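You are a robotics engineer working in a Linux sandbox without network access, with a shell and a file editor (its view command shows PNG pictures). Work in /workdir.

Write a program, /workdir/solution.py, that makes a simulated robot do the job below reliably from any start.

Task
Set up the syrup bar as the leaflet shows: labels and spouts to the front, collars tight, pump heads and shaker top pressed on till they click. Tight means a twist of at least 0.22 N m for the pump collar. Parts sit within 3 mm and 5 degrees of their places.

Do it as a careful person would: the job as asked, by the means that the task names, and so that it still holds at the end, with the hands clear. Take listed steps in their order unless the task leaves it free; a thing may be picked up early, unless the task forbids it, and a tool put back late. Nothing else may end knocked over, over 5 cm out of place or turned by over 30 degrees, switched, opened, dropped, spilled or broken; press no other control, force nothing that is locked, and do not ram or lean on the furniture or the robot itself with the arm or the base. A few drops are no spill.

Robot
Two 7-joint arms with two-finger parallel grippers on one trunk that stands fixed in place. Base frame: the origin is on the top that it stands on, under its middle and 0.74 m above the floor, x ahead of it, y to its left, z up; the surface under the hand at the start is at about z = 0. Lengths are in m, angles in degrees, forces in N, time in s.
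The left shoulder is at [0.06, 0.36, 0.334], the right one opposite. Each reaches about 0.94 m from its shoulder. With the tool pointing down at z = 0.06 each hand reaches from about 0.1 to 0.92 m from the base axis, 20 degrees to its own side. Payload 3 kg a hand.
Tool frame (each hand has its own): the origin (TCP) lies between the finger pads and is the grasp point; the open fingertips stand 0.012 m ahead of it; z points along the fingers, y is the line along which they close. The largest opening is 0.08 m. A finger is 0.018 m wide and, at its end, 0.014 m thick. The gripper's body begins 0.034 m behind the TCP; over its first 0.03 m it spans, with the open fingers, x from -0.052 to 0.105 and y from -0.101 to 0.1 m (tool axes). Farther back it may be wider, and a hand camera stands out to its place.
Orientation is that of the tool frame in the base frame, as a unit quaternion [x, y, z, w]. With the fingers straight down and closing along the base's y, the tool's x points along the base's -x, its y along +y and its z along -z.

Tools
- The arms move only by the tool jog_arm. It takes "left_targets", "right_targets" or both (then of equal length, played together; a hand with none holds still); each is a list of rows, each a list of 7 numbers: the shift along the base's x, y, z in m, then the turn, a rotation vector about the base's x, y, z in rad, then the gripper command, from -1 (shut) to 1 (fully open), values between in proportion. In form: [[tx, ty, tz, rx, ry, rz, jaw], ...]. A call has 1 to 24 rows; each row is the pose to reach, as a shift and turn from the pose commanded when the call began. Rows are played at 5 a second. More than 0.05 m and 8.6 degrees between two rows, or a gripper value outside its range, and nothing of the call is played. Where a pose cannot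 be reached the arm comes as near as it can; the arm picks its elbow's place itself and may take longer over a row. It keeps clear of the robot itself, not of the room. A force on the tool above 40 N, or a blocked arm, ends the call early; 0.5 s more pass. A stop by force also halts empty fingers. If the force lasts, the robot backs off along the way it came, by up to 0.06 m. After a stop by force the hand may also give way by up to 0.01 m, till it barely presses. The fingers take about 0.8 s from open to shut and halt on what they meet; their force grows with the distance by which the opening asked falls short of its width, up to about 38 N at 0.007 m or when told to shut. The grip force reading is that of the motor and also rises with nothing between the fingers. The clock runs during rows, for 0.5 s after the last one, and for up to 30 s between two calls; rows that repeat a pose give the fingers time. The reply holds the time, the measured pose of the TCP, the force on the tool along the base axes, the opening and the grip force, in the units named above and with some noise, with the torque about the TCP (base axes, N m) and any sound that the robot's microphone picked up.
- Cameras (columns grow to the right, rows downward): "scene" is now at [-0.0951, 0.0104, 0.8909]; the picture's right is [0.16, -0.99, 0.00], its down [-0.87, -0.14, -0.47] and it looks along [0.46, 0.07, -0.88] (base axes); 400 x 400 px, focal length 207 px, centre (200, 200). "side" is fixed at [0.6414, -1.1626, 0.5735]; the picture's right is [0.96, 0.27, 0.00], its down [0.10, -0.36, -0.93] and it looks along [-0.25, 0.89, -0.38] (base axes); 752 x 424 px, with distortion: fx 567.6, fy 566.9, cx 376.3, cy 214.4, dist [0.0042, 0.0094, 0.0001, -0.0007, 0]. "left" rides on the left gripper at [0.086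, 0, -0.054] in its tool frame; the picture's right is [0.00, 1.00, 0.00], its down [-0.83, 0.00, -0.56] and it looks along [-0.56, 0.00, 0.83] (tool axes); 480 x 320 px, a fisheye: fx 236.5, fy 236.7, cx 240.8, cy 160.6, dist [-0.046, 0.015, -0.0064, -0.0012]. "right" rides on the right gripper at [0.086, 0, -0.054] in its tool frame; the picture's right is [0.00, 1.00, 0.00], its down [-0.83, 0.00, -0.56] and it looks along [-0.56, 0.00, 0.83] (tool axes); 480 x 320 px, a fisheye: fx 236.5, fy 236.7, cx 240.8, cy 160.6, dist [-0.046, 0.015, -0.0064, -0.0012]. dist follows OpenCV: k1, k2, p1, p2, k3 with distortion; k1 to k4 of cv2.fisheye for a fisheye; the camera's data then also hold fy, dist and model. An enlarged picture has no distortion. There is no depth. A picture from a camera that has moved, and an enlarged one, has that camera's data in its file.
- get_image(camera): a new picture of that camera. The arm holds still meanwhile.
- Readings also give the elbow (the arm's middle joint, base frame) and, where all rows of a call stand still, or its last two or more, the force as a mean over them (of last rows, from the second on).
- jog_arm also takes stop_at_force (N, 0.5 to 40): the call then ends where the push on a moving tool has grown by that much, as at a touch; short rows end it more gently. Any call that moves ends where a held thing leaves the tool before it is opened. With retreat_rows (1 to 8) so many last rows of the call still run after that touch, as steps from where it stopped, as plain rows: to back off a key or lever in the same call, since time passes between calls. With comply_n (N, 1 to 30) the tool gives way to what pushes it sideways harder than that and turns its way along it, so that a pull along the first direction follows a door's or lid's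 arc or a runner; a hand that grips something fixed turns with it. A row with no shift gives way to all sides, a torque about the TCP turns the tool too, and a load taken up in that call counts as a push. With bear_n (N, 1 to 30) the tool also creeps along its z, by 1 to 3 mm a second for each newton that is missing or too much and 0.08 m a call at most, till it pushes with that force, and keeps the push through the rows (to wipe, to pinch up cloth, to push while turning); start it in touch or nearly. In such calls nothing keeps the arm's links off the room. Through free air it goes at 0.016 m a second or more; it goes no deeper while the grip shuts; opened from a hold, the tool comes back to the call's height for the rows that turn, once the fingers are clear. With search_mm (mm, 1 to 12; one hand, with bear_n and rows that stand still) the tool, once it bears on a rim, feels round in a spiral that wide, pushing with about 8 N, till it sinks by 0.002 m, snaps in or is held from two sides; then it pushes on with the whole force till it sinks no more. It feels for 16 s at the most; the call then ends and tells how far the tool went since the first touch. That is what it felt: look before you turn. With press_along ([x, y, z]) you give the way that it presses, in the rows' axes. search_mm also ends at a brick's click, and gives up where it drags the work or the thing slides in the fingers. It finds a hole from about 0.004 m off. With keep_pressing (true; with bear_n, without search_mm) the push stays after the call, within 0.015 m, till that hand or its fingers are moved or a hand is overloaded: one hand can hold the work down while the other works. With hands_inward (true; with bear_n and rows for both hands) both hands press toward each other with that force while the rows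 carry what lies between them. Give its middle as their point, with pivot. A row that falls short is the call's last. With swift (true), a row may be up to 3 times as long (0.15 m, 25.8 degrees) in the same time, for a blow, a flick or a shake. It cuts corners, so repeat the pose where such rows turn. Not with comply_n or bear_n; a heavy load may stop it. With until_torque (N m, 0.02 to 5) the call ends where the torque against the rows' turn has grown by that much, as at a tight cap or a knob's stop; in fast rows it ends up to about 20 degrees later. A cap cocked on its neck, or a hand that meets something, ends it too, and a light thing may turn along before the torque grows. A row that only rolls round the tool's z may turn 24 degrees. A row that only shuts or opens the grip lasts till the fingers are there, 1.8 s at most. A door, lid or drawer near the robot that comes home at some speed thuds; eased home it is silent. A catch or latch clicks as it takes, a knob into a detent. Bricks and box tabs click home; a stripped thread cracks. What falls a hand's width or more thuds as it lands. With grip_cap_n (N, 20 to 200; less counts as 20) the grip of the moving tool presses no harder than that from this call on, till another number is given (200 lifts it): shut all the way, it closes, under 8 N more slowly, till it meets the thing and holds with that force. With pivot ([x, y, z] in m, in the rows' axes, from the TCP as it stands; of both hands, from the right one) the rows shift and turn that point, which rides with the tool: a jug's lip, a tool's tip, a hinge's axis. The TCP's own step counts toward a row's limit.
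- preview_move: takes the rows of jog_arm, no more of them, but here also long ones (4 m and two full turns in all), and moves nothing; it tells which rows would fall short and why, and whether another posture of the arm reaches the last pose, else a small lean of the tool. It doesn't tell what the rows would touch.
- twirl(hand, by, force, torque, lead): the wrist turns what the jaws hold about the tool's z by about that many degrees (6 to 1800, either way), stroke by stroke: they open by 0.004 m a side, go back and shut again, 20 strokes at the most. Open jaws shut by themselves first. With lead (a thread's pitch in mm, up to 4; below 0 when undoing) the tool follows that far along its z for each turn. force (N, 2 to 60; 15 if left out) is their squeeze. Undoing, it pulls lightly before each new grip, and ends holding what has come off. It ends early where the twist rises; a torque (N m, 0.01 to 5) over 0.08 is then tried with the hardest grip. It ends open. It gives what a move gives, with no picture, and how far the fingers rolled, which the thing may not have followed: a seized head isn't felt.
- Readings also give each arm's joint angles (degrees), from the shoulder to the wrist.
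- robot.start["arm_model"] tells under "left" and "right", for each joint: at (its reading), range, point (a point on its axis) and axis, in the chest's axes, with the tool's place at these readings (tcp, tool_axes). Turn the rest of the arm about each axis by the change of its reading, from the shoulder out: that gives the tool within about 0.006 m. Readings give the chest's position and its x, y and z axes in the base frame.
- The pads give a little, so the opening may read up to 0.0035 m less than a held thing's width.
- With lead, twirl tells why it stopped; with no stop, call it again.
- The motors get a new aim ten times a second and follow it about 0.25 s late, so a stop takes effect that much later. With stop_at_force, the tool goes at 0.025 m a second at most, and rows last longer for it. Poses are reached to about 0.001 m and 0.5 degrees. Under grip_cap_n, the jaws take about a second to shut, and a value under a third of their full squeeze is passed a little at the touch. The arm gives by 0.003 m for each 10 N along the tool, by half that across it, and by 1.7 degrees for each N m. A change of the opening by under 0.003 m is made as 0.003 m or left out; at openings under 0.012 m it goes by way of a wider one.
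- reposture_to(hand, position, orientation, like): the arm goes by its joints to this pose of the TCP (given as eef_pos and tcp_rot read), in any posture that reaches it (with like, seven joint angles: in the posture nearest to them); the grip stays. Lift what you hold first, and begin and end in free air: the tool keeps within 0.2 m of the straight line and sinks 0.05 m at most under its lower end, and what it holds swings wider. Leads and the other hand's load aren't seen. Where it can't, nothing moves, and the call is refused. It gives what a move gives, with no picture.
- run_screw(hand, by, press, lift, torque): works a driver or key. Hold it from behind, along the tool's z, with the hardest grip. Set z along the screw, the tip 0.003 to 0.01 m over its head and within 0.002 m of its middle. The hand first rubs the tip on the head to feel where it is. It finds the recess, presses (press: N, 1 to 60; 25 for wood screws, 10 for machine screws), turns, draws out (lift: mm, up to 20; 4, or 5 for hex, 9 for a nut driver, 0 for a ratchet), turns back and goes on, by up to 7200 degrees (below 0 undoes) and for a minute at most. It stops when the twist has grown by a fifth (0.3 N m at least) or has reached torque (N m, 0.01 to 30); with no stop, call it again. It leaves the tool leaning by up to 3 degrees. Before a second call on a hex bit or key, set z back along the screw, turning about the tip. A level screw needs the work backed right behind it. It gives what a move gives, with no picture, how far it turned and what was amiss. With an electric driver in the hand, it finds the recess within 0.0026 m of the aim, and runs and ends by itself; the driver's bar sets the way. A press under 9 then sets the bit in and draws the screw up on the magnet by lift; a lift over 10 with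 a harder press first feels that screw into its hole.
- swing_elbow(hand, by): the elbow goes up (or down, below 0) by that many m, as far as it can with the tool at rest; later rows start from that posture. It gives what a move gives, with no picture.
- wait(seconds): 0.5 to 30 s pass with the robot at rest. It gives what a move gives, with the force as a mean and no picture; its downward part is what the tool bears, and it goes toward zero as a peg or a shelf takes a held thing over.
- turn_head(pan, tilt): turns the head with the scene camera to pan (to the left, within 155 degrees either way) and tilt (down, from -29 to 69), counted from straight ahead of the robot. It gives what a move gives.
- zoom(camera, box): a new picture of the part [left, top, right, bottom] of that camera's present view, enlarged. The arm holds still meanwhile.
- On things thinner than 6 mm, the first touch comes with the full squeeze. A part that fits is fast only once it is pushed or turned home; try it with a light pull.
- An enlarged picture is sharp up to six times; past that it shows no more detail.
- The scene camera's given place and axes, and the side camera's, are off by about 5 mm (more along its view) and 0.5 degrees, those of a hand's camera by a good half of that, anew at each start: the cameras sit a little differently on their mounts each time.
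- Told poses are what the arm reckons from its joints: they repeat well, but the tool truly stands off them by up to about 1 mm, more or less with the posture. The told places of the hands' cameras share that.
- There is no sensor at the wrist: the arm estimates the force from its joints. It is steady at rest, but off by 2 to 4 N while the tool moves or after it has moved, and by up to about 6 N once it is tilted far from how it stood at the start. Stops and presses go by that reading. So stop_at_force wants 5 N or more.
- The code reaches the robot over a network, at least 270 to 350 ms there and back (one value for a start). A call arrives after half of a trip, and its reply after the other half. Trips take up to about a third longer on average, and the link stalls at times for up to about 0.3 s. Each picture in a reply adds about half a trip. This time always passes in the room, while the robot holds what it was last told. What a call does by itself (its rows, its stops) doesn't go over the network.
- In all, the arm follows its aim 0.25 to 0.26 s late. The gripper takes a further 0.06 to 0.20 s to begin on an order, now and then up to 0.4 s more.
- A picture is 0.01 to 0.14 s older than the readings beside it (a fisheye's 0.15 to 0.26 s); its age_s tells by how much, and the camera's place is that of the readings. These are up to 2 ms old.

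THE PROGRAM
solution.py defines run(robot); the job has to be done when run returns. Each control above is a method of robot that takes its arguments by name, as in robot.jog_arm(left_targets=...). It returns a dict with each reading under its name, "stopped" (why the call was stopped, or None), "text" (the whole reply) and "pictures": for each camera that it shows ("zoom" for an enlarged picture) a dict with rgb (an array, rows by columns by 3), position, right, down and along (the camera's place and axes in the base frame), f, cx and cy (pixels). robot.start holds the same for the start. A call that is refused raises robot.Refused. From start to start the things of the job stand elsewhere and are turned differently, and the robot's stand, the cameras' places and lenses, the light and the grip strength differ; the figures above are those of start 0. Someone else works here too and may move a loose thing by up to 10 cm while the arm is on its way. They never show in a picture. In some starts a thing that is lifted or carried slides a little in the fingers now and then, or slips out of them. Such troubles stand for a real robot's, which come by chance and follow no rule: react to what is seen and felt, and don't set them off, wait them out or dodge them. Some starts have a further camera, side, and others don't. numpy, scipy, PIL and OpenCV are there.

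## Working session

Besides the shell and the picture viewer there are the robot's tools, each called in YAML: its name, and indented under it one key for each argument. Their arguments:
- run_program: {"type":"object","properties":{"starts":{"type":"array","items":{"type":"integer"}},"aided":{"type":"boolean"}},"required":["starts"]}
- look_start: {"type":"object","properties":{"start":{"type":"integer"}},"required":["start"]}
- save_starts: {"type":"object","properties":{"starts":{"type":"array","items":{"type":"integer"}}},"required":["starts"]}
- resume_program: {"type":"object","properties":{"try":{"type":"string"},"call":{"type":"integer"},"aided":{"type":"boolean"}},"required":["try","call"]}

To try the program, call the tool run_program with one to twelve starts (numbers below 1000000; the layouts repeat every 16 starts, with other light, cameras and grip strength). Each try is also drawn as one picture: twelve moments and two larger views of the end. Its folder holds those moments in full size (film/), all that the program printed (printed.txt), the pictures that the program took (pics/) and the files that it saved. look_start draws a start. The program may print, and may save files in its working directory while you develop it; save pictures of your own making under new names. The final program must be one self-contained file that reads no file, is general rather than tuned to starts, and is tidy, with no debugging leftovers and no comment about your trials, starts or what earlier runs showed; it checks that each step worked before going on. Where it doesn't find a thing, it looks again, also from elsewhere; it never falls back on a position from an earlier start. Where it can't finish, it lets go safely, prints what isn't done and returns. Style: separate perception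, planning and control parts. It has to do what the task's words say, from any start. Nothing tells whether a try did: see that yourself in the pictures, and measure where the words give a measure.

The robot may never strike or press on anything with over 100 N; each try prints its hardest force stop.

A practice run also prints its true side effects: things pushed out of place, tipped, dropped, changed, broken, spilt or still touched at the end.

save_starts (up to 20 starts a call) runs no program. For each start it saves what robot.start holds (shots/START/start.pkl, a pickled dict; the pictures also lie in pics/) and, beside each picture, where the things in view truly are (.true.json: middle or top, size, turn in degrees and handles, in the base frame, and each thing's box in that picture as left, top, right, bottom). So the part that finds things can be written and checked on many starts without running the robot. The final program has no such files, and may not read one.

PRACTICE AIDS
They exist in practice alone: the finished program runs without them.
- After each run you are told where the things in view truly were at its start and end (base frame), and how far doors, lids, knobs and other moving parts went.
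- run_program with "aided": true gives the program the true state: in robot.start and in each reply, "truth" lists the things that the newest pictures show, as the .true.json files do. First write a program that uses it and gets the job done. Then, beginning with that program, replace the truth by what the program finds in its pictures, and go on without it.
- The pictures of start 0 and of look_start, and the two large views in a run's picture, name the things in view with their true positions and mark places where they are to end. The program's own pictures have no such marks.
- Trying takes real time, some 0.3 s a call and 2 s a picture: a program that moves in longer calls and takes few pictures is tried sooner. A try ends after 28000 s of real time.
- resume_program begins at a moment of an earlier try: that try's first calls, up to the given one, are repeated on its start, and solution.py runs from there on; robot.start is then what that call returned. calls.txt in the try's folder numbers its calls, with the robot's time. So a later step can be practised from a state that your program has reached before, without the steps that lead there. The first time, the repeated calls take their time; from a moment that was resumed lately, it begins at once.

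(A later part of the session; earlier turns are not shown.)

```bash
cd /workdir; mkdir -p dev_bak6 && cp dev/*.py dev_bak6/; for r in runs/029_*; do echo "--- $r"; grep -n -E '^!!|REFUSED|TRUTH new' $r/log.txt | cut -c1-170 | head -24; done
```

```text
--- runs/029_start108
79:#60 reposture_to {} REFUSED it found no way there; nothing moved right [0.231, 0.359, 0.404] [48.9, 58.3, 75.1, 44.3, -57.5, 102.9, -57.2]
80:#60 reposture_to {} REFUSED it found no way there; nothing moved right [0.231, 0.359, 0.404] [48.9, 58.3, 75.1, 44.3, -57.5, 102.9, -57.2]
81:#60 reposture_to {} REFUSED it found no way there; nothing moved right [0.231, 0.359, 0.404] [48.9, 58.3, 75.1, 44.3, -57.5, 102.9, -57.2]
570:   #405 TRUTH new place pump collar [0.219, -0.008, 0.02] 31.0 0
572:   #406 TRUTH new place pump collar [0.22, -0.008, 0.009] 31.0 0
735:   #525 TRUTH new place sprinkle shaker [0.228, 0.323, 0.034] -82.0 0
740:!! sprinkle shaker: the sprinkle shaker is not where it was
831:!! The syrup bar is set up.
--- runs/029_start109
443:   #302 TRUTH new place pump collar [0.221, -0.032, 0.009] 168.0 0
671:!! head of the chocolate flask: there is no way to get there
728:   #527 TRUTH new place pump head [0.489, 0.149, 0.01] -29.0 0
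884:!! shaker top: there is no way to get there
885:!! shaker top: there is no way to get there
948:!! The syrup bar is set up.
--- runs/029_start112
530:   #373 TRUTH new place pump collar [0.28, 0.0, 0.009] -45.0 0
851:!! The syrup bar is set up.
--- runs/029_start113
127:!! cake batter flask: the arm stopped on its way: stopped (left hand): the force on the tool passed its limit at 44 N (the readings are from after the stop); the comm
131:#73 reposture_to {} REFUSED it found no way there; nothing moved right [0.032, 0.145, 0.175] [16.2, 24.0, 79.1, 139.7, -74.6, 42.5, 106.0]
132:#73 reposture_to {} REFUSED it found no way there; nothing moved right [0.032, 0.145, 0.175] [16.2, 24.0, 79.1, 139.7, -74.6, 42.5, 106.0]
133:#73 reposture_to {} REFUSED it found no way there; nothing moved right [0.032, 0.145, 0.175] [16.2, 24.0, 79.1, 139.7, -74.6, 42.5, 106.0]
299:#191 reposture_to {} REFUSED it found no way there; nothing moved right [0.537, -0.432, 0.207] [27.8, -0.5, -36.4, 139.5, -0.5, 40.9, -10.0]
490:   #331 TRUTH new place pump collar [0.22, -0.072, 0.009] -39.0 0
524:   #357 TRUTH new place pump collar [0.237, -0.371, 0.009] -61.0 0
526:   #358 TRUTH new place pump collar [0.236, -0.358, 0.009] -62.0 0
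530:!! collar of the raspberry flask: the pump collar is not where it was
584:   #402 TRUTH new place pump collar [0.221, 0.008, 0.009] -93.0 0
868:!! The syrup bar is set up.
--- runs/029_start114
816:!! The syrup bar is set up.
--- runs/029_start117
426:   #278 TRUTH new place pump collar [0.12, -0.221, 0.009] 105.0 0
428:   #279 TRUTH new place pump collar [0.105, -0.213, 0.009] 105.0 0
432:!! collar of the chocolate flask: the pump collar is not where it was
459:   #303 TRUTH new place pump collar [0.22, 0.009, 0.009] -15.0 0
852:!! The syrup bar is set up.
--- runs/029_start118
456:   #316 TRUTH new place pump collar [0.221, -0.028, 0.009] 124.0 0
530:!! collar of the raspberry flask: the pump collar is not where it was
570:#412 reposture_to {} REFUSED it found no way there; nothing moved right [0.18, 0.409, 0.146] [37.5, 75.2, 66.9, 70.5, -44.0, 57.7, -58.0]
571:#412 reposture_to {} REFUSED it found no way there; nothing moved right [0.18, 0.409, 0.146] [37.5, 75.2, 66.9, 70.5, -44.0, 57.7, -58.0]
572:#412 reposture_to {} REFUSED it found no way there; nothing moved right [0.18, 0.409, 0.146] [37.5, 75.2, 66.9, 70.5, -44.0, 57.7, -58.0]
575:#414 reposture_to {} REFUSED it found no way there; nothing moved right [0.18, 0.409, 0.146] [35.6, 80.9, 74.4, 69.8, -53.5, 61.6, -55.0]
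576:#414 reposture_to {} REFUSED it found no way there; nothing moved right [0.18, 0.409, 0.146] [35.6, 80.9, 74.4, 69.8, -53.5, 61.6, -55.0]
577:#414 reposture_to {} REFUSED it found no way there; nothing moved right [0.18, 0.409, 0.146] [35.6, 80.9, 74.4, 69.8, -53.5, 61.6, -55.0]
581:#417 reposture_to {} REFUSED it found no way there; nothing moved right [0.18, 0.409, 0.146] [37.5, 75.2, 66.9, 70.5, -44.0, 57.7, -58.0]
582:#417 reposture_to {} REFUSED it found no way there; nothing moved right [0.18, 0.409, 0.146] [37.5, 75.2, 66.9, 70.5, -44.0, 57.7, -58.0]
583:#417 reposture_to {} REFUSED it found no way there; nothing moved right [0.18, 0.409, 0.146] [37.5, 75.2, 66.9, 70.5, -44.0, 57.7, -58.0]
585:#418 reposture_to {} REFUSED it found no way there; nothing moved left [0.411, 0.454, 0.842] [-15.0, -10.0, -0.0, 50.0, -0.0, 120.0, -0.0]
586:#418 reposture_to {} REFUSED it found no way there; nothing moved left [0.411, 0.454, 0.842] [-15.0, -10.0, -0.0, 50.0, -0.0, 120.0, -0.0]
587:#418 reposture_to {} REFUSED it found no way there; nothing moved left [0.411, 0.454, 0.842] [-15.0, -10.0, -0.0, 50.0, -0.0, 120.0, -0.0]
956:!! The syrup bar is set up.
--- runs/029_start120
76:#57 reposture_to {} REFUSED it found no way there; nothing moved right [0.507, 0.241, 0.395] [24.0, 46.9, 53.5, 55.7, -31.4, 85.7, -38.4]
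687:   #488 TRUTH new place pump head [0.26, -0.131, 0.011] -89.0 0
835:!! The syrup bar is set up.
--- runs/029_start121
130:!! cake batter flask: the hand did not get through
507:   #349 TRUTH new place pump collar [0.258, 0.008, 0.019] -162.0 0
509:   #350 TRUTH new place pump collar [0.258, 0.007, 0.009] -162.0 0
806:!! The syrup bar is set up.
--- runs/029_start127
520:   #357 TRUTH new place pump collar [0.259, -0.009, 0.019] 148.0 0
522:   #358 TRUTH new place pump collar [0.26, -0.009, 0.009] 148.0 0
788:!! The syrup bar is set up.
--- runs/029_start98
293:   #211 TRUTH new place raspberry syrup flask [0.49, 0.485, 0.068] 158.0 0
295:!! raspberry flask: the arm stopped on its way: stopped (left hand): the held thing left the tool; the commanded pose is now the measured one
681:   #494 TRUTH new place pump head [0.286, -0.153, 0.01] 170.0 90
683:!! head of the chocolate flask: the arm stopped on its way: stopped (right hand): the held thing left the tool; the commanded pose is now the measured one
761:!! head of the chocolate flask: a pump head is not to be found
843:!! head of the chocolate flask: a pump head is not to be found
925:!! head of the chocolate flask: a pump head is not to be found
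1007:!! head of the chocolate flask: a pump head is not to be found
1089:!! head of the chocolate flask: a pump head is not to be found
1171:!! head of the chocolate flask: a pump head is not to be found
1253:!! head of the chocolate flask: a pump head is not to be found
1335:!! head of the chocolate flask: a pump head is not to be found
1415:!! head of the chocolate flask: a pump head is not to be found
1416:!! Stopped: the head of the chocolate flask could not be fitted.
1421:!! Not done, or not confirmed: head of the chocolate flask, head of the raspberry flask, head of the mint flask, sprinkle shaker, shaker top.
--- runs/029_start99
480:   #322 TRUTH new place pump collar [0.24, -0.028, 0.009] 93.0 0
695:   #489 TRUTH new place pump head [0.201, 0.012, 0.011] -178.0 0
822:!! The syrup bar is set up.
```

```bash
cd /workdir && sed -n '118,136p' runs/029_start113/log.txt | cut -c1-330; echo; sed -n '122,134p' runs/029_start121/log.txt | cut -c1-330; echo; sed -n '672,684p' runs/029_start98/log.txt | cut -c1-300; sed -n '286,296p' runs/029_start98/log.txt | cut -c1-300; echo; sed -n '665,675p;878,890p' runs/029_start109/log.txt | cut -c1-260
```

```text
== cake batter flask
CHECKPOINT 63  cpu 40 real 259
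#64 reposture_to  l  t 134.3 p [0.3358, -0.137, 0.2362] F [-0.5, 0.4, -1.0] T [-0.04, 0.07, -0.18] w 0.0177 0.1 q [49.2, 17.3, 14.9, 108.6, -11.3, 68.7, -19.5] dq 1 
#65 reposture_to  l  t 137.8 p [0.3898, 0.2061, 0.8423] F [-0.5, 1.6, 0.6] T [-0.2, 0.1, 0.02] w 0.0177 0.0 q [27.2, -9.9, -1.5, 49.8, -0.7, 120.0, 0.1] dq 2 
#66 reposture_to  r  t 140.2 p [0.463, 0.1412, 0.4052] F [0.2, 2.0, 1.3] T [-0.44, -0.22, 0.18] w 0.08 0.1 q [35.6, 14.2, 16.9, 90.4, -1.4, 73.8, -48.8] dq 2 
#67 reposture_to  r  t 142.1 p [0.1493, 0.188, 0.213] F [2.4, 1.5, 1.0] T [-0.08, 0.02, 0.07] w 0.08 0.0 q [53.6, 11.2, 27.6, 124.6, -7.4, 45.6, -50.5] dq 2 
#68 zoom {'camera': 'right', 'box': [193, 102, 295, 244]}
   #68 measure cake batter flask 0.66 211 moved [0.  0.8 0.2] -0.3 ERR [-1.3 -0.4 -0.3] yaw 0.0 tilt 0.1/0
#69 reposture_to  l  t 145.7 p [0.4172, 0.4393, 0.8398] F [1.2, -6.6, 0.2] T [0.28, 0.08, 0.03] w 0.0177 0.1 q [-12.9, -10.2, 1.3, 50.8, -2.0, 119.6, 0.4] dq 2 stopped (left hand): the force on the tool passed its limit at 44 N (the readings are from after the stop); the commanded pose is now the measured one
!! cake batter flask: the arm stopped on its way: stopped (left hand): the force on the tool passed its limit at 44 N (the readings are from after the stop); the commanded pose is now the measured one
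#70 reposture_to  l  t 149.1 p [0.3891, 0.207, 0.8424] F [-1.2, 0.8, -0.5] T [-0.1, -0.09, -0.02] w 0.0177 0.0 q [23.6, -10.3, 0.8, 50.5, 0.4, 119.7, -0.1] dq 1 
#71 reposture_to  r  t 151.9 p [0.2571, 0.1906, 0.2554] F [-0.4, 0.4, 2.1] T [-0.05, -0.1, 0.05] w 0.08 0.1 q [39.0, 8.7, 31.9, 123.7, -7.4, 40.2, 7.8] dq 1 
#72 reposture_to  r  t 155.3 p [0.1717, 0.125, 0.174] F [-0.3, 1.2, 2.5] T [0.14, -0.03, 0.02] w 0.08 0.0 q [6.1, 17.1, 74.3, 139.7, -65.4, 42.3, 112.5] dq 2 
#73 reposture_to {} REFUSED it found no way there; nothing moved right [0.032, 0.145, 0.175] [16.2, 24.0, 79.1, 139.7, -74.6, 42.5, 106.0]
#73 reposture_to {} REFUSED it found no way there; nothing moved right [0.032, 0.145, 0.175] [16.2, 24.0, 79.1, 139.7, -74.6, 42.5, 106.0]
#73 reposture_to {} REFUSED it found no way there; nothing moved right [0.032, 0.145, 0.175] [16.2, 24.0, 79.1, 139.7, -74.6, 42.5, 106.0]
#73 reposture_to  r  t 157.6 p [0.1346, 0.1354, 0.1761] F [0.0, 2.0, 0.3] T [-0.14, 0.21, -0.04] w 0.08 0.1 q [3.3, 20.8, 79.1, 141.2, -73.3, 38.4, 102.6] dq 2 
#74 reposture_to  r  t 158.9 p [0.0786, 0.1473, 0.1755] F [-0.9, -0.7, 0.8] T [0.05, -0.21, 0.04] w 0.08 0.2 q [9.2, 26.7, 80.2, 139.8, -77.5, 42.5, 102.0] dq 3 
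#75 reposture_to  r  t 160.0 p [0.0313, 0.1447, 0.1753] F [-0.8, 2.2, 1.8] T [-0.33, -0.18, 0.02] w 0.08 0.0 q [13.9, 31.1, 82.4, 139.4, -79.7, 48.6, 107.9] dq 3 

#66 reposture_to  l  t 149.8 p [0.3896, 0.207, 0.8426] F [-2.1, -1.0, 0.2] T [0.02, -0.15, 0.19] w 0.0176 0.0 q [20.5, -10.0, 2.9, 49.9, 1.4, 120.0, -0.8] dq 4 
#67 reposture_to  r  t 152.6 p [0.5307, 0.2004, 0.4821] F [2.2, 0.0, -2.5] T [0.0, 0.17, 0.14] w 0.08 0.1 q [8.5, 31.2, 53.7, 72.3, -10.7, 67.9, -35.9] dq 1 
#68 reposture_to  r  t 155.2 p [0.2118, 0.3275, 0.193] F [-0.1, -1.3, -0.9] T [0.26, -0.11, -0.01] w 0.08 0.1 q [19.2, 61.2, 68.5, 97.0, -40.2, 47.5, -48.0] dq 2 
#69 jog_arm  r d=[0. 0. 0.] j=0.25 n=1 t 156.6 p [0.2122, 0.3275, 0.1931] F [-0.5, -0.9, -0.7] T [0.21, -0.14, -0.05] w 0.05 0.1  
#70 zoom {'camera': 'right', 'box': [169, 5, 303, 202]}
   #70 measure cake batter flask 0.58 212 moved [-0.8  0.7  0.3] 1.9 ERR [-0.8  0.5 -0.2] yaw 1.2 tilt 0.0/0
#71 jog_arm  r d=[ -7.4   7.  -17.8] r1.9 j=0.25 n=2 t 159.3 p [0.204, 0.3348, 0.1752] F [0.2, -2.0, 0.5] T [0.25, -0.03, -0.11] w 0.05 0.0  
#72 jog_arm {'stop_at_force': 10} r d=[-18.2  13.6 -44.6] j=0.25 n=3 t 161.7 p [0.191, 0.3449, 0.1432] F [1.3, -0.4, -0.4] T [0.11, 0.17, 0.02] w 0.05 0.0  right hand out of reach, approached as far as the arm can: row 3 (row 3: the arm would meet the robot's body; short by 0.014 m and 0.0 degrees)
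!! cake batter flask: the hand did not get through
#73 jog_arm  r d=[ 20.7 -15.4  49.9] j=0.25 n=3 t 163.1 p [0.2122, 0.3295, 0.193] F [-0.7, -0.9, -2.6] T [-0.01, 0.14, -0.23] w 0.05 0.0  
#74 reposture_to  r  t 168.4 p [0.2172, 0.345, 0.193] F [0.6, -2.6, -1.0] T [0.27, 0.08, -0.1] w 0.05 0.1 q [29.2, 69.0, 70.0, 75.3, -36.6, 72.0, -82.8] dq 1 
#75 jog_arm  r d=[0. 0. 0.] j=0.25 n=1 t 169.4 p [0.2175, 0.345, 0.193] F [0.5, -2.5, -0.8] T [0.27, 0.1, -0.07] w 0.05 0.2  
#76 zoom {'camera': 'right', 'box': [174, 8, 302, 202]}

#487 jog_arm  r d=[0. 0. 0.] j=0.15 n=1 t 1206.3 p [0.3461, -0.111, 0.0839] F [-0.4, 0.9, -0.6] T [-0.29, 0.14, 0.15] w 0.0461 0.0  
#488 zoom {'camera': 'right', 'box': [138, 51, 351, 243]}
   #488 measure pump head 0.75 224 moved [-1.  -1.4 -0.1] -1.0 ERR [ 1.2 -1.1 -0.6] yaw -0.2 tilt 0.0/0
#489 jog_arm  r d=[ -1.   -1.4 -20. ] r1.0 j=0.15 n=2 t 1208.9 p [0.3449, -0.1128, 0.0642] F [1.5, 1.0, 1.7] T [-0.28, 0.46, 0.12] w 0.0461 0.1  
#490 jog_arm {'stop_at_force': 10} r d=[  0.   0. -50.] j=0.15 n=3 t 1211.7 p [0.3449, -0.1127, 0.014] F [0.0, 0.6, 0.5] T [-0.12, 0.23, 0.09] w 0.0461 0.1  
#491 zoom {'camera': 'right', 'box': [103, 117, 390, 315]}
   #491 measure pump head 0.72 216 moved [-0.1 -0.1 -0.1] -0.0 ERR [ 1.1 -1.3 -0.6] yaw -0.2 tilt 0.0/0
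#492 jog_arm  r d=[0. 0. 0.] j=-1.00 n=1 t 1214.4 p [0.3448, -0.1129, 0.0141] F [0.1, 0.7, 0.5] T [-0.12, 0.23, 0.09] w 0.0272 33.8  
#493 jog_arm  r d=[ 0.  0. 40.] j=-1.00 n=3 t 1215.8 p [0.3447, -0.113, 0.054] F [0.0, 1.5, 0.4] T [-0.31, 0.15, -0.05] w 0.0272 33.2  
   #494 TRUTH new place pump head [0.286, -0.153, 0.01] 170.0 90
#494 reposture_to  r  t 1217.5 p [0.3554, -0.1119, 0.1215] F [0.6, 1.8, -0.9] T [-0.24, 0.33, -0.02] w 0.0 24.5 q [20.6, -1.5, 19.7, 159.2, -0.6, 21.6, 34.4] dq 13 stopped (right hand): the held thing left the tool; the commanded pose is now the measured one
!! head of the chocolate flask: the arm stopped on its way: stopped (right hand): the held thing left the tool; the commanded pose is now the measured one
#495 reposture_to  r  t 1220.7 p [0.3141, -0.0405, 0.2145] F [3.3, 2.7, -0.1] T [-0.42, 0.57, -0.09] w 0.0 24.5 q [7.2, -18.4, 46.2, 152.2, 19.5, 42.3, 97.6] dq 1 
   #205 measure raspberry flask 0.78 210 moved [0.1 0.5 0.1] -0.4 ERR [-0.4 -0.5 -0.4] yaw -0.2 tilt 0.1/0
#206 jog_arm  l d=[  0.1   0.5 -20. ] j=0.25 n=2 t 417.6 p [0.4567, 0.5553, 0.178] F [-0.3, 1.3, 1.9] T [-0.06, -0.08, 0.04] w 0.0499 0.2  
#207 jog_arm {'stop_at_force': 10} l d=[  0.   0. -50.] j=0.25 n=3 t 420.4 p [0.4569, 0.5555, 0.1281] F [0.7, 1.1, 1.2] T [-0.1, 0.05, 0.01] w 0.0499 0.0  
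#208 zoom {'camera': 'left', 'box': [166, 80, 315, 297]}
   #208 measure raspberry flask 0.75 210 moved [-0.   0.   0.2] -0.1 ERR [-0.4 -0.5 -0.3] yaw -0.3 tilt 0.0/0
#209 jog_arm  l d=[0. 0. 0.] j=-1.00 n=1 t 422.5 p [0.4569, 0.5555, 0.1283] F [0.7, 1.1, 1.4] T [-0.1, 0.08, 0.0] w 0.0278 33.3  
#210 jog_arm  l d=[ 0.  0. 60.] j=-1.00 n=5 t 424.2 p [0.456, 0.555, 0.1882] F [1.2, 2.4, -3.1] T [-0.34, 0.15, 0.07] w 0.0278 32.9  
   #211 TRUTH new place raspberry syrup flask [0.49, 0.485, 0.068] 158.0 0
#211 reposture_to  l  t 426.9 p [0.4933, 0.4738, 0.2322] F [-0.9, 2.9, 0.1] T [-0.28, -0.1, 0.08] w 0.0 25.9 q [-9.6, -8.7, -5.3, 144.8, -0.5, 43.6, -92.6] dq 150 heard: thud | stopped (left hand): the held thing left the tool; the commanded pose is now the measured one
!! raspberry flask: the arm stopped on its way: stopped (left hand): the held thing left the tool; the commanded pose is now the measured one
#212 reposture_to  l  t 428.4 p [0.4516, 0.5454, 0.2145] F [0.8, 1.0, 0.2] T [-0.05, 0.01, 0.04] w 0.0 25.4 q [-15.7, -9.1, -9.9, 148.3, -2.3, 40.6, -83.7] dq 2 

#481 reposture_to  r  t 1263.1 p [0.387, -0.0355, 0.3452] F [-1.3, 0.0, -1.2] T [0.04, -0.04, -0.1] w 0.0462 0.1 q [17.3, -17.3, 25.7, 133.5, 8.3, 62.4, -21.9] dq 0 
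#482 zoom {'camera': 'right', 'box': [161, 78, 318, 221]}
   #482 measure pump head 0.68 216 moved [-1.9  1.3 -0.1] 0.4 
   done head of the cake batter flask [('cake batter', [0.409, 0.008, 0.084], -89.0, 0), ('pump', [0.409, 0.007, 0.113], -59.0, 0), ('pump collar', [0.409, 0.008, 0.147], -174.0, 0)]
== head of the chocolate flask
CHECKPOINT 482  cpu 196 real 1277
!! head of the chocolate flask: there is no way to get there
#483 reposture_to  r  t 1287.6 p [0.314, -0.5034, 0.2778] F [-0.5, -0.9, -1.4] T [0.01, -0.04, 0.08] w 0.0462 0.0 q [-53.5, -43.4, 7.6, 166.7, 38.6, 67.2, 62.5] dq 1 
#484 reposture_to  r  t 1289.8 p [0.3146, -0.5032, 0.078] F [0.1, -0.3, -0.8] T [0.09, 0.13, 0.27] w 0.0462 0.0 q [-44.8, -0.5, 9.0, 167.0, 71.2, 32.0, 26.3] dq 0 
#485 jog_arm  r d=[0. 0. 0.] j=0.15 n=1 t 1290.9 p [0.3146, -0.5032, 0.0781] F [0.4, -0.2, -0.9] T [0.09, 0.14, 0.28] w 0.0462 0.0  
#486 zoom {'camera': 'right', 'box': [132, 55, 346, 268]}
#643 jog_arm {'stop_at_force': 10} l d=[  0.  -0. -50.] j=0.60 n=3 t 1642.7 p [0.2204, 0.0078, 0.0135] F [-0.2, -0.7, -0.5] T [0.02, -0.06, 0.06] w 0.0641 0.0  
#644 zoom {'camera': 'left', 'box': [176, 170, 315, 290]}
   #644 measure shaker top 0.77 300 moved [-0.2 -0.1 -0.3] 0.0 
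#645 jog_arm  l d=[-0.2 -0.3  0.3] j=0.60 n=1 t 1644.6 p [0.2201, 0.0068, 0.0138] F [-0.3, -1.0, -0.5] T [0.08, -0.08, 0.15] w 0.0641 0.1  
#646 jog_arm  l d=[0. 0. 0.] j=-1.00 n=1 t 1646.5 p [0.2202, 0.0068, 0.0143] F [1.1, -0.3, -1.9] T [-0.04, 0.25, 0.08] w 0.0451 34.1  
#647 jog_arm  l d=[ 0.  0. 40.] j=-1.00 n=3 t 1648.0 p [0.2197, 0.0071, 0.0542] F [0.5, -0.9, -1.8] T [0.07, 0.08, -0.01] w 0.0451 33.8  
!! shaker top: there is no way to get there
!! shaker top: there is no way to get there
#648 reposture_to  l  t 1650.9 p [0.2197, -0.073, 0.1145] F [0.8, 1.5, -1.6] T [-0.1, 0.16, -0.06] w 0.0451 33.7 q [37.4, 11.1, 30.5, 144.7, -13.5, 26.3, -67.9] dq 1 
#649 reposture_to  l  t 1652.3 p [0.2205, -0.0721, 0.0538] F [1.9, -0.6, -1.6] T [0.07, 0.29, 0.17] w 0.0451 34.1 q [42.9, 21.6, 22.4, 142.8, -26.1, 18.8, -58.8] dq 2 
#650 zoom {'camera': 'left', 'box': [172, 166, 316, 291]}
   #650 in hand 0.76 291 [-0.1  0.   0.9] [0. 0. 0.]  | before 
#651 jog_arm  l d=[0.1 0.  0.9] j=-1.00 n=1 t 1654.6 p [0.2203, -0.0723, 0.0545] F [0.7, -0.3, -1.9] T [0.18, 0.16, 0.05] w 0.0451 34.0  
```

```bash
cd /workdir && grep -n '^area' runs/029_start113/log.txt; sed -n '120,309p' dev/p3_plan.py
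```

```text
61:area [[-0.02, 0.7800000000000005], [-0.85, 0.5080000000000013]]
        J = self.jacobian(frames)
        Jt = np.swapaxes(J, -1, -2)
        step = (Jt @ np.linalg.solve(J @ Jt + 1e-5 * np.eye(6), error[..., None]))[..., 0]
        return q + step, np.linalg.norm(error * [1, 1, 1, 0.2, 0.2, 0.2], axis=-1)

    def follow(self, q, poses):
        """The postures (steps, n, 7) that straight moves through `poses` lead to, and which ones keep up."""
        trail, keeps_up = [q], np.ones(len(q), bool)
        for A, B in zip(poses, poses[1:]):
            shift, spin = B[:3, 3] - A[:3, 3], rotation_between(A, B)
            count = int(max(np.linalg.norm(shift) / 0.03, np.linalg.norm(spin) / (10 * DEG))) + 1
            for t in np.arange(1, count + 1) / count:
                T = pose(A[:3, 3] + t * shift, Rotation.from_rotvec(t * spin).as_matrix() @ A[:3, :3])
                q, error = self.step_to(self.step_to(q, T)[0], T)
                keeps_up &= (error < 0.005) & (np.abs(q - trail[-1]).max(-1) < 25 * DEG)
                trail.append(q)
        return np.array(trail), keeps_up

    def balls(self, q, table):
        links = table[:, 0].astype(int)
        frames = self.frames(q)[..., links, :3, :]
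        return (frames[..., :3] @ (table[:, 1:4] * self.mirror[links])[..., None])[..., 0] + frames[..., 3]


class Space:
    """What one arm, with its opening and load, has to keep clear of, and how far the load may lean on its way."""

    def __init__(self, arm, solids, other_arm, other_q, opening=0.08, load=(), max_lean=np.pi):
        fingers = FINGER_BALLS + [0, 0, opening / 2, 0, 0]
        self.arm, self.solids, self.max_lean = arm, list(solids), max_lean
        self.table = np.vstack([ARM_BALLS, HAND_BALLS, fingers, fingers * [1, 1, -1, 1, 1], np.reshape(load, (-1, 5))])
        self.radii = self.table[:, 4]
        self.margins = np.zeros(len(self.table))
        self.margins[:len(ARM_BALLS) + len(HAND_BALLS)] = HAND_MARGIN
        self.margins[:len(ARM_BALLS)] = ARM_MARGIN
        self.moving = np.arange(len(self.table)) >= SHOULDER_BALLS
        self.feet = np.array([apply(base, ARM_BALLS[0, 1:4]) for base in (arm.base, other_arm.base)])
        other = np.vstack([ARM_BALLS, HAND_BALLS[::3], [(8, 0, y, -0.012, 0.03) for y in (-0.04, 0.04)]])
        self.other_centres, self.other_radii = other_arm.balls(other_q, other), self._guarded(other, 0.026)

    @staticmethod
    def _guarded(table, margin=0.02):
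        """The radii within which the robot does not let its moving parts come near these balls."""
        return table[:, 4] + np.where((table[:, 0] <= 1) & (np.abs(table[:, 2]) < 0.01), 0.023, margin)

    def clearances(self, q):
        """The least room, beyond the margins, of the arm's links and of the hand with its load."""
        centres = self.arm.balls(q, self.table).astype(np.float32)
        links = self.table[:, 0]
        room = distances(self.solids, centres).min(-1) - self.margins
        robot = np.minimum(distances(HEAD_POST, centres).min(-1) - POST_MARGIN, self._gaps(centres, self.other_centres, self.other_radii))
        for near, far in ((links <= 1, links >= 5), (links == 2, links >= 5), (links == 3, links >= 8)):
            gaps = self._gaps(centres[..., far, :], centres[..., near, :], self._guarded(self.table[near]))
            robot[..., far] = np.minimum(robot[..., far], gaps)
        room = np.minimum(room, robot) - self.radii
        return room[..., self.moving & (links < 7)].min(-1), room[..., links >= 7].min(-1)

    @staticmethod
    def _gaps(points, centres, radii):
        squares = ((points ** 2).sum(-1)[..., None] + (centres ** 2).sum(-1)[..., None, :]
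                   - 2 * points @ np.swapaxes(centres, -1, -2))
        return (np.sqrt(np.maximum(squares, 0)) - radii).min(-1)

    def rate(self, q, poses):
        """A cost for each start posture of going straight through `poses`; infinite where it can't."""
        trail, keeps_up = self.arm.follow(q, poses)
        joints = self.arm.joint_room(trail).min(0)
        cost = np.full(len(q), np.inf)
        ok = np.flatnonzero(keeps_up & (joints > JOINT_MARGIN) & (trail[..., 3].max(0) < STRETCHED))
        if len(ok):
            trail = trail[:, ok]
            links, hand = (room.min(0) for room in self.clearances(trail))
            agility = np.linalg.svd(self.arm.jacobian(self.arm.frames(trail[[0, -1]])), compute_uv=False)[..., -1].min(0)
            feet = (self._gaps(self.arm.balls(trail, HAND_BALLS), self.feet, ARM_BALLS[0, 4]) - HAND_BALLS[:, 4]).min((0, 2))
            value = (250 * np.clip(0.036 - feet, 0, 1)
                     + 3 * np.clip(1 - links / 0.06, 0, 1) ** 2 + 2 * np.clip(1 - hand / 0.02, 0, 1) ** 2
                     + 3 * np.clip(1 - joints[ok] / (25 * DEG), 0, 1) ** 2 + 3 * np.clip(1 - agility / 0.1, 0, 1) ** 2
                     + 0.25 * (((trail[0] - EASY_POSTURE) * [0.6, 0.7, 1, 0.3, 1.2, 0.5, 0.5]) ** 2).sum(-1))
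            cost[ok] = np.where((links > 0) & (hand > 0) & (agility > 0.025), value, np.inf)
        return cost

    def allows(self, q, poses):
        return bool(np.isfinite(self.rate(q[None], poses)[0]))

    def best_postures(self, poses, near=None):
        """(cost, start posture) for going straight through `poses`, the best first."""
        q = self.arm.postures(poses[0])
        if len(q):
            q = q[np.minimum(*self.clearances(q)) > 0]
        if not len(q):
            return []
        cost = self.rate(q, poses)
        if near is not None:
            cost = cost + 0.15 * np.abs(q - near).max(-1)
        return [(cost[i], q[i]) for i in np.argsort(cost) if np.isfinite(cost[i])]

    def leg_is_free(self, start, goal, margin):
        """Whether a straight move of the joints is clear and keeps the tool near its line and its lean."""
        t = np.linspace(0, 1, int(np.abs(goal - start).max() / (2.5 * DEG)) + 3)[:, None]
        q = start + t * (goal - start)
        tools = self.arm.tool(q)
        points = tools[:, :3, 3]
        line = unit(points[-1] - points[0])
        along = np.clip((points - points[0]) @ line, 0, np.linalg.norm(points[-1] - points[0]))
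        gravity = tools[:, 2, :3]
        if (np.linalg.norm(points - points[0] - along[:, None] * line, axis=1).max() > 0.15
                or points[:, 2].min() < min(points[0, 2], points[-1, 2]) - 0.035
                or (gravity @ gravity[0]).min() < np.cos(self.max_lean)):
            return False
        ramp = np.minimum(t, 1 - t)[:, 0] * np.abs(goal - start).max() / (20 * DEG)
        for room, wanted, gain in zip(self.clearances(q), (0.015, margin), (0.008, margin)):
            at_ends = np.where(t[:, 0] < 0.5, room[0], room[-1])
            if (room < np.minimum(wanted, at_ends - 0.002 + gain * ramp)).any():
                return False
        return True

    def _above(self, q):
        """The posture q, and those that a free move straight up from it leads to."""
        found = [q]
        for rise in (0.06, 0.13, 0.2):
            T = self.arm.tool(q)
            trail, keeps_up = self.arm.follow(q[None], [T, raised(T, rise)])
            if keeps_up[0] and self.arm.joint_room(trail[-1, 0]) > JOINT_MARGIN and self.leg_is_free(q, trail[-1, 0], 0.0):
                found.append(trail[-1, 0])
        return found

    def _milestones(self, start, goal, count, spread):
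        """Postures in free air about the line from start to goal, with the wrist bent so that a load stays upright."""
        chance = np.random.default_rng(count)
        t = np.clip(chance.uniform(-0.1, 1.1, (count, 1)), 0, 1)
        q = start + t * (goal - start) + chance.normal(0, spread, (count, 7)) * chance.uniform(0.2, 1, (count, 1)) / JOINT_WEIGHTS ** 0.5
        up = unit(np.hstack([1 - t, t]) @ self.arm.tool(np.array([start, goal]))[:, 2, :3])
        for _ in range(5):
            frames = self.arm.frames(q)
            error = np.cross((frames[:, 8, :3, :3] @ up[..., None])[..., 0], UP)
            q[:, 4:6] += np.clip((np.linalg.pinv(np.swapaxes(frames[:, 5:7, :2, 2], 1, 2)) @ error[:, :2, None])[..., 0], -0.5, 0.5)
        q = q[(np.linalg.norm(error, axis=1) < 0.02) & (self.arm.joint_room(q) > JOINT_MARGIN)]
        links, hand = self.clearances(q)
        return q[(links > 0.02) & (hand > NARROW_BERTH + 0.005)]

    def _route(self, nodes):
        """The shortest free chain of near postures from the first node to the second, or None."""
        lengths, others = cKDTree(nodes * JOINT_WEIGHTS).query(nodes * JOINT_WEIGHTS, min(16, len(nodes)))
        crowding = 1 + 2 * np.clip(1 - np.minimum(*self.clearances(nodes)) / 0.06, 0, 1)
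        graph = csr_matrix(((lengths * crowding[:, None] + 1e-6).ravel(), others.ravel(), np.arange(len(nodes) + 1) * others.shape[1]))
        graph, checked = graph.maximum(graph.T), set()
        for _ in range(120):
            costs, after = dijkstra(graph, indices=1, return_predecessors=True)
            if costs[0] > 1e5:
                return None
            chain = [0]
            while chain[-1] != 1:
                chain.append(after[chain[-1]])
            legs = set(zip(chain, chain[1:])) - checked
            blocked = [(i, j) for i, j in legs if not self.leg_is_free(nodes[i], nodes[j], NARROW_BERTH)]
            if not blocked:
                return nodes[chain]
            checked |= legs
            for i, j in blocked:
                graph[i, j] = graph[j, i] = 1e6
        return None

    def _straightened(self, chain):
        way, here = [], 0
        while here < len(chain) - 1:
            here = next((k for k in range(len(chain) - 1, here + 1, -1) if self.leg_is_free(chain[here], chain[k], WIDE_BERTH)), here + 1)
            way.append(chain[here])
        return way

    def way(self, start, goal):
        """Postures to pass through from start to goal by straight moves of the joints, or None."""
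        if self.leg_is_free(start, goal, WIDE_BERTH):
            return [goal]
        starts, goals = self._above(start), self._above(goal)
        for i, j in sorted(np.ndindex(len(starts), len(goals)), key=sum)[1:]:
            if self.leg_is_free(starts[i], goals[j], WIDE_BERTH):
                return [starts[i]] * (i > 0) + [goals[j]] + [goal] * (j > 0)
        for count, spread in ((600, 0.4), (3000, 0.7)):
            milestones = self._milestones(starts[-1], goals[-1], count, spread)
            chain = self._route(np.vstack([start, goal, *starts[1:], *goals[1:], milestones]))
            if chain is not None:
                return self._straightened(chain)
        return None


def arm_shadow(arm, q, last_link=8):
    """Solids that stand for the arm, up to a link, where it hides things from a camera."""
    table = np.vstack([ARM_BALLS, HAND_BALLS[::2]])
    table = table[table[:, 0] <= last_link]
    return [cylinder(radius, span(centre[2], 0.6 * radius), *centre[:2]) for centre, radius in zip(arm.balls(q, table), table[:, 4])]
```

```bash
cd /workdir && cat dev/p2b_find.py; sed -n 1,129p dev/p0_head.py | grep -n -E '^def |^class |^[A-Z_]+ ?[,=]'
```

```text
# ======================================================================================================
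# Perception, part 2: finding the things on the table
# ======================================================================================================

WHOLE_AREA = np.array([[-0.02, 0.78], [-0.85, 0.85]])


@dataclass
class Paint:
    """The tint that a thing shows at the points `core` (its brightness, redness and blueness against the table's),
    and the share of its edges that can be made out from afar."""
    core: np.ndarray
    tint: tuple
    spread: tuple
    clarity: float = 0.62

    def likeness(self, colours, table):
        tints = (colours - table) @ [[1 / 3, 1, 0], [1 / 3, -1, -1], [1 / 3, 0, 1]]
        return np.exp(-0.5 * (tints - self.tint) ** 2 @ np.power(self.spread, -2)).astype(np.float32)


def lattice(xs, ys, zs):
    return np.stack(np.meshgrid(xs, ys, zs), -1).reshape(-1, 3)


def rings(z, *radii):
    return np.vstack([circle(radius, z, 12)[:, :3] for radius in radii])


FLASK_CORE = lattice((-0.02, 0.02), (-0.02, 0.02), (0.04, 0.06, 0.08, 0.09, 0.1))
PAINTS = {
    STAND: Paint(lattice(np.linspace(-0.18, 0.18, 12), (-0.05, 0, 0.05), [0.03]), (-0.8, 0, 0.1), (0.35, 0.17, 0.14), 0.5),
    RACK: Paint(lattice((-0.1, -0.052, 0, 0.052, 0.1), (-0.015, 0, 0.015), [RACK_Z]), (-0.1, 0.12, -0.17), (0.3, 0.08, 0.08), 0.72),
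    TROUGH: Paint(lattice(np.linspace(-0.13, 0.13, 9), (-0.01, 0, 0.01), [0.02]), (0.1, -0.07, 0.13), (0.45, 0.12, 0.09), 0.56),
    FLASKS[0]: Paint(FLASK_CORE, (0.05, 0, -0.2), (0.3, 0.07, 0.08)),
    FLASKS[1]: Paint(FLASK_CORE, (-0.86, 0.14, 0.02), (0.35, 0.16, 0.1)),
    FLASKS[2]: Paint(FLASK_CORE, (-0.72, 0.6, 0.15), (0.35, 0.22, 0.12)),
    FLASKS[3]: Paint(FLASK_CORE, (-0.5, -0.45, -0.32), (0.35, 0.2, 0.17)),
    SHAKER: Paint(rings(0.03, 0.007, 0.014, 0.02), (-0.07, 0.23, 0.14), (0.3, 0.12, 0.08), 0.38),
    HEAD: Paint(rings(0.02, 0.007), (-0.75, -0.1, 0.17), (0.35, 0.12, 0.1), 0.7),
    COLLAR: Paint(rings(0.017, 0.012), (-0.15, 0.12, -0.54), (0.45, 0.15, 0.2), 0.75),
    TOP: Paint(rings(0.0177, 0.01, 0.018), (0.1, -0.08, 0.14), (0.6, 0.15, 0.12), 0.48),
}


def plan_view(picture, z, step, area):
    """The picture's colours on a level grid at height z, the grid's points, and which of them it shows."""
    x, y = (np.arange(low, high, step) for low, high in area)
    points = np.stack([*np.meshgrid(x, y), np.full((len(y), len(x)), z)], -1)
    uv = picture.project(points)
    coarse = points[::4, ::4]
    covered = hidden(coarse.reshape(-1, 3), picture.eye, picture.blockers).reshape(coarse.shape[:2])
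    shown = picture.shows(uv) & ~np.repeat(np.repeat(covered, 4, 0), 4, 1)[:len(y), :len(x)]
    blur = 0.4 * step / picture.grain(points.mean((0, 1)))
    return sample(picture.tones(blur).image, uv), points, shown


def table_colour(picture, area):
    colours, _, shown = plan_view(picture, 0, 0.004, area)
    return np.median(colours[shown] if shown.any() else colours.reshape(-1, 3), axis=0)


def table_edges(picture, table):
    """The table's area, from where its colour ends at the sides and from the dark gap at its far edge."""
    colours, points, shown = plan_view(picture, 0, 0.004, np.array([[0.3, 0.92], [-1.0, 1.0]]))
    x, y = points[0, :, 0], points[:, 0, 1]
    plain = Paint(None, (-0.1, 0, 0), (0.45, 0.12, 0.15)).likeness(colours, table) > 0.25
    share = (plain & shown)[:, x < 0.75].sum(1) / shown[:, x < 0.75].sum(1).clip(1)
    left = y[(y > 0.42) & ((ndimage.maximum_filter1d(share, 15, origin=-7) < 0.2) | (y == y[-1]))][0]
    brightness = np.median(colours[(y > left - 1.0) & (y < left)].mean(-1), axis=0)
    far = x[x > 0.7][np.gradient(brightness)[x > 0.7].argmin()]
    return np.array([[WHOLE_AREA[0, 0], far], [WHOLE_AREA[1, 0], left]])


def lid_template(shape, yaw, step, half):
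    """Layers that correlate with edge directions along the lid's outline and with the right colour inside it."""
    rows, spin = np.vstack(shape.creases + shape.marks), np.exp(1j * yaw)
    rows = rows[np.abs(rows[:, 2] - shape.lid) < 0.0025]
    edge, along, core = ((v[:, 0] + 1j * v[:, 1]) * spin for v in (rows, rows[:, 3:], PAINTS[shape].core))
    template = np.zeros((2 * half + 1, 2 * half + 1, 3), np.float32)
    for layer, (places, weights) in enumerate(((edge, -(along ** 2).real), (edge, -(along ** 2).imag), (core, 0.5))):
        cells = tuple(np.round(v / step).astype(int) + half for v in (places.imag, places.real))
        np.add.at(template[..., layer], cells, weights / max(1, len(places)))
    return template


def lid_matches(shape, picture, area, table):
    """Upright poses within the area at which the picture looks most like the shape's lid, the best first."""
    step = max(np.clip(shape.radius / 30, 0.0008, 0.003), picture.grain(np.r_[area.mean(1), 0]))
    half = int(shape.radius / step) + 1
    colours, points, shown = plan_view(picture, shape.lid, step, area + [-half * step, half * step])
    if shown.sum() < 100:
        return
    image = cv2.GaussianBlur(colours, (0, 0), 0.6)
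    noise = np.median(np.linalg.norm(np.diff(image, axis=1), axis=-1)[shown[:, 1:]]) + 0.004
    likeness = PAINTS[shape].likeness(cv2.GaussianBlur(colours, (0, 0), 0.0015 / step), table) * shown
    layers = cv2.GaussianBlur(np.dstack([Tones(image, noise, 1).edges * shown[..., None], likeness]), (0, 0), 0.6)
    likely = cv2.dilate(cv2.GaussianBlur(likeness, (0, 0), 0.005 / step), np.ones((int(max(0.025, shape.radius) / step),) * 2)) > 0.35
    patches = ndimage.find_objects(ndimage.label(likely[half:-half, half:-half])[0])
    points, best = points[half:-half, half:-half], np.zeros(np.subtract(shown.shape, 2 * half), np.float32)
    best_yaw = np.zeros(best.shape)
    for yaw in np.linspace(0, shape.symmetry, int(shape.symmetry * half / 2.5) + 1, endpoint=False):
        template = lid_template(shape, yaw, step, half)
        for patch in patches:
            score = cv2.matchTemplate(layers[tuple(slice(s.start, s.stop + 2 * half) for s in patch)], template, cv2.TM_CCORR)
            best_yaw[patch][score > best[patch]], best[patch] = yaw, np.maximum(best[patch], score)
    while best.max() > 0.2:
        cell = np.unravel_index(best.argmax(), best.shape)
        yield upright(*points[cell][:2], 0, best_yaw[cell])
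        cv2.circle(best, (int(cell[1]), int(cell[0])), int(min(1.5 * shape.radius, 0.035) / step), 0, -1)


def spot(shape, picture, area, count, taken=(), freedom=RESTING):
    """Sightings (score, pose) of the shape standing within the area and clear of the solids `taken`, the surest first."""
    table, paint, found = table_colour(picture, area), PAINTS[shape], []
    for T in lid_matches(shape, picture, area, table):
        if len(taken) and distances(taken, apply(T, paint.core * [1, 1, 0] + 0.01 * UP)).min() < 0:
            continue
        yaws = (0, np.pi) if shape is STAND else (0,)
        fit = max((locate(shape, T @ upright(0, 0, 0, yaw), picture, 0.009, 0, freedom) for yaw in yaws), key=lambda fit: fit.support)
        colour = np.median(sample(picture.tones(1).image, picture.project(apply(fit.pose, paint.core))), axis=0)
        share = len(fit.sure) / len(Outline(shape, fit.pose, picture, whole=True).points)
        found.append((fit.support / paint.clarity * paint.likeness(colour, table) ** 0.3 * min(1, share / 0.7), fit.pose))
        if sum(score > 0.9 for score, _ in found) >= count or len(found) == count + 8:
            break
    return sorted(found, key=lambda sighting: -sighting[0])


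def spot_leaflet(picture, area):
    guesses = [upright(0.56, area[1, 1] - 0.65, 0, yaw) for yaw in np.arange(-115, -64, 2.5) * DEG]
    starts = search(LEAFLET, guesses, grid_of(0.006, (0.16, 0, 0), (0, 0.35, 0)), picture, 0.006, 2)
    return max((locate(LEAFLET, start, picture, 0.035, 2 * DEG) for start in starts), key=lambda fit: fit.support)


def label_signs(T, picture):
    """For each face of a flask that the picture shows well (by quarter turns from its front): how much it looks like
    the label, which has dark lettering on paper under a coloured band."""
    x, z = np.arange(-0.015, 0.015, 0.0004), np.arange(0.036, 0.086, 0.0004)
    signs = {}
    for quarter in range(4):
        face = T @ upright(0, 0, 0, quarter * np.pi / 2)
        points = apply(face, lattice(x, [-0.025], z)).reshape(len(x), len(z), 3)
        uv, probes = picture.project(points), points[::12, ::12].reshape(-1, 3)
        facing = unit(picture.eye - points.mean((0, 1))) @ -face[:3, 1]
        if facing > 0.27 and picture.shows(uv).all() and hidden(probes, picture.eye, picture.blockers).mean() < 0.2:
            colours = sample(picture.tones(0.7).image, uv)
            strokes = cv2.morphologyEx(colours.mean(-1), cv2.MORPH_BLACKHAT, np.ones((1, 31)))
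            paper, band = (np.median(colours[:, np.abs(z - height) < 0.004], axis=(0, 1)) for height in (0.067, 0.081))
            signs[quarter] = np.sqrt(np.percentile(strokes[:, np.abs(z - 0.054) < 0.009], 90) * max(0.0, (paper - band).max()))
    return signs
19:HANDS = ("left", "right")
20:OTHER = {"left": "right", "right": "left"}
21:UP = np.array([0.0, 0.0, 1.0])
22:DEG = np.pi / 180
25:class Trouble(Exception):
29:def pose(position=(0, 0, 0), rotation=None):
37:def turn(axis, angle):
41:def upright(x, y, z=0.0, yaw=0.0):
45:def shifted(T, shift):
49:def raised(T, height):
53:def backed(T, distance):
57:def inverse(T):
61:def apply(T, points):
65:def yaw_of(T):
69:def lean_of(T):
73:def wrap(angle, period=2 * np.pi):
77:def unit(v):
81:def rotation_between(A, B):
86:def apart(A, B):
90:def tool_pose(position, heading, tilt=0.0):
96:class Solid:
106:def box(x, y, z):
111:def cylinder(radius, z, x=0.0, y=0.0):
115:def moved(solids, T):
119:def distances(solids, points):
```

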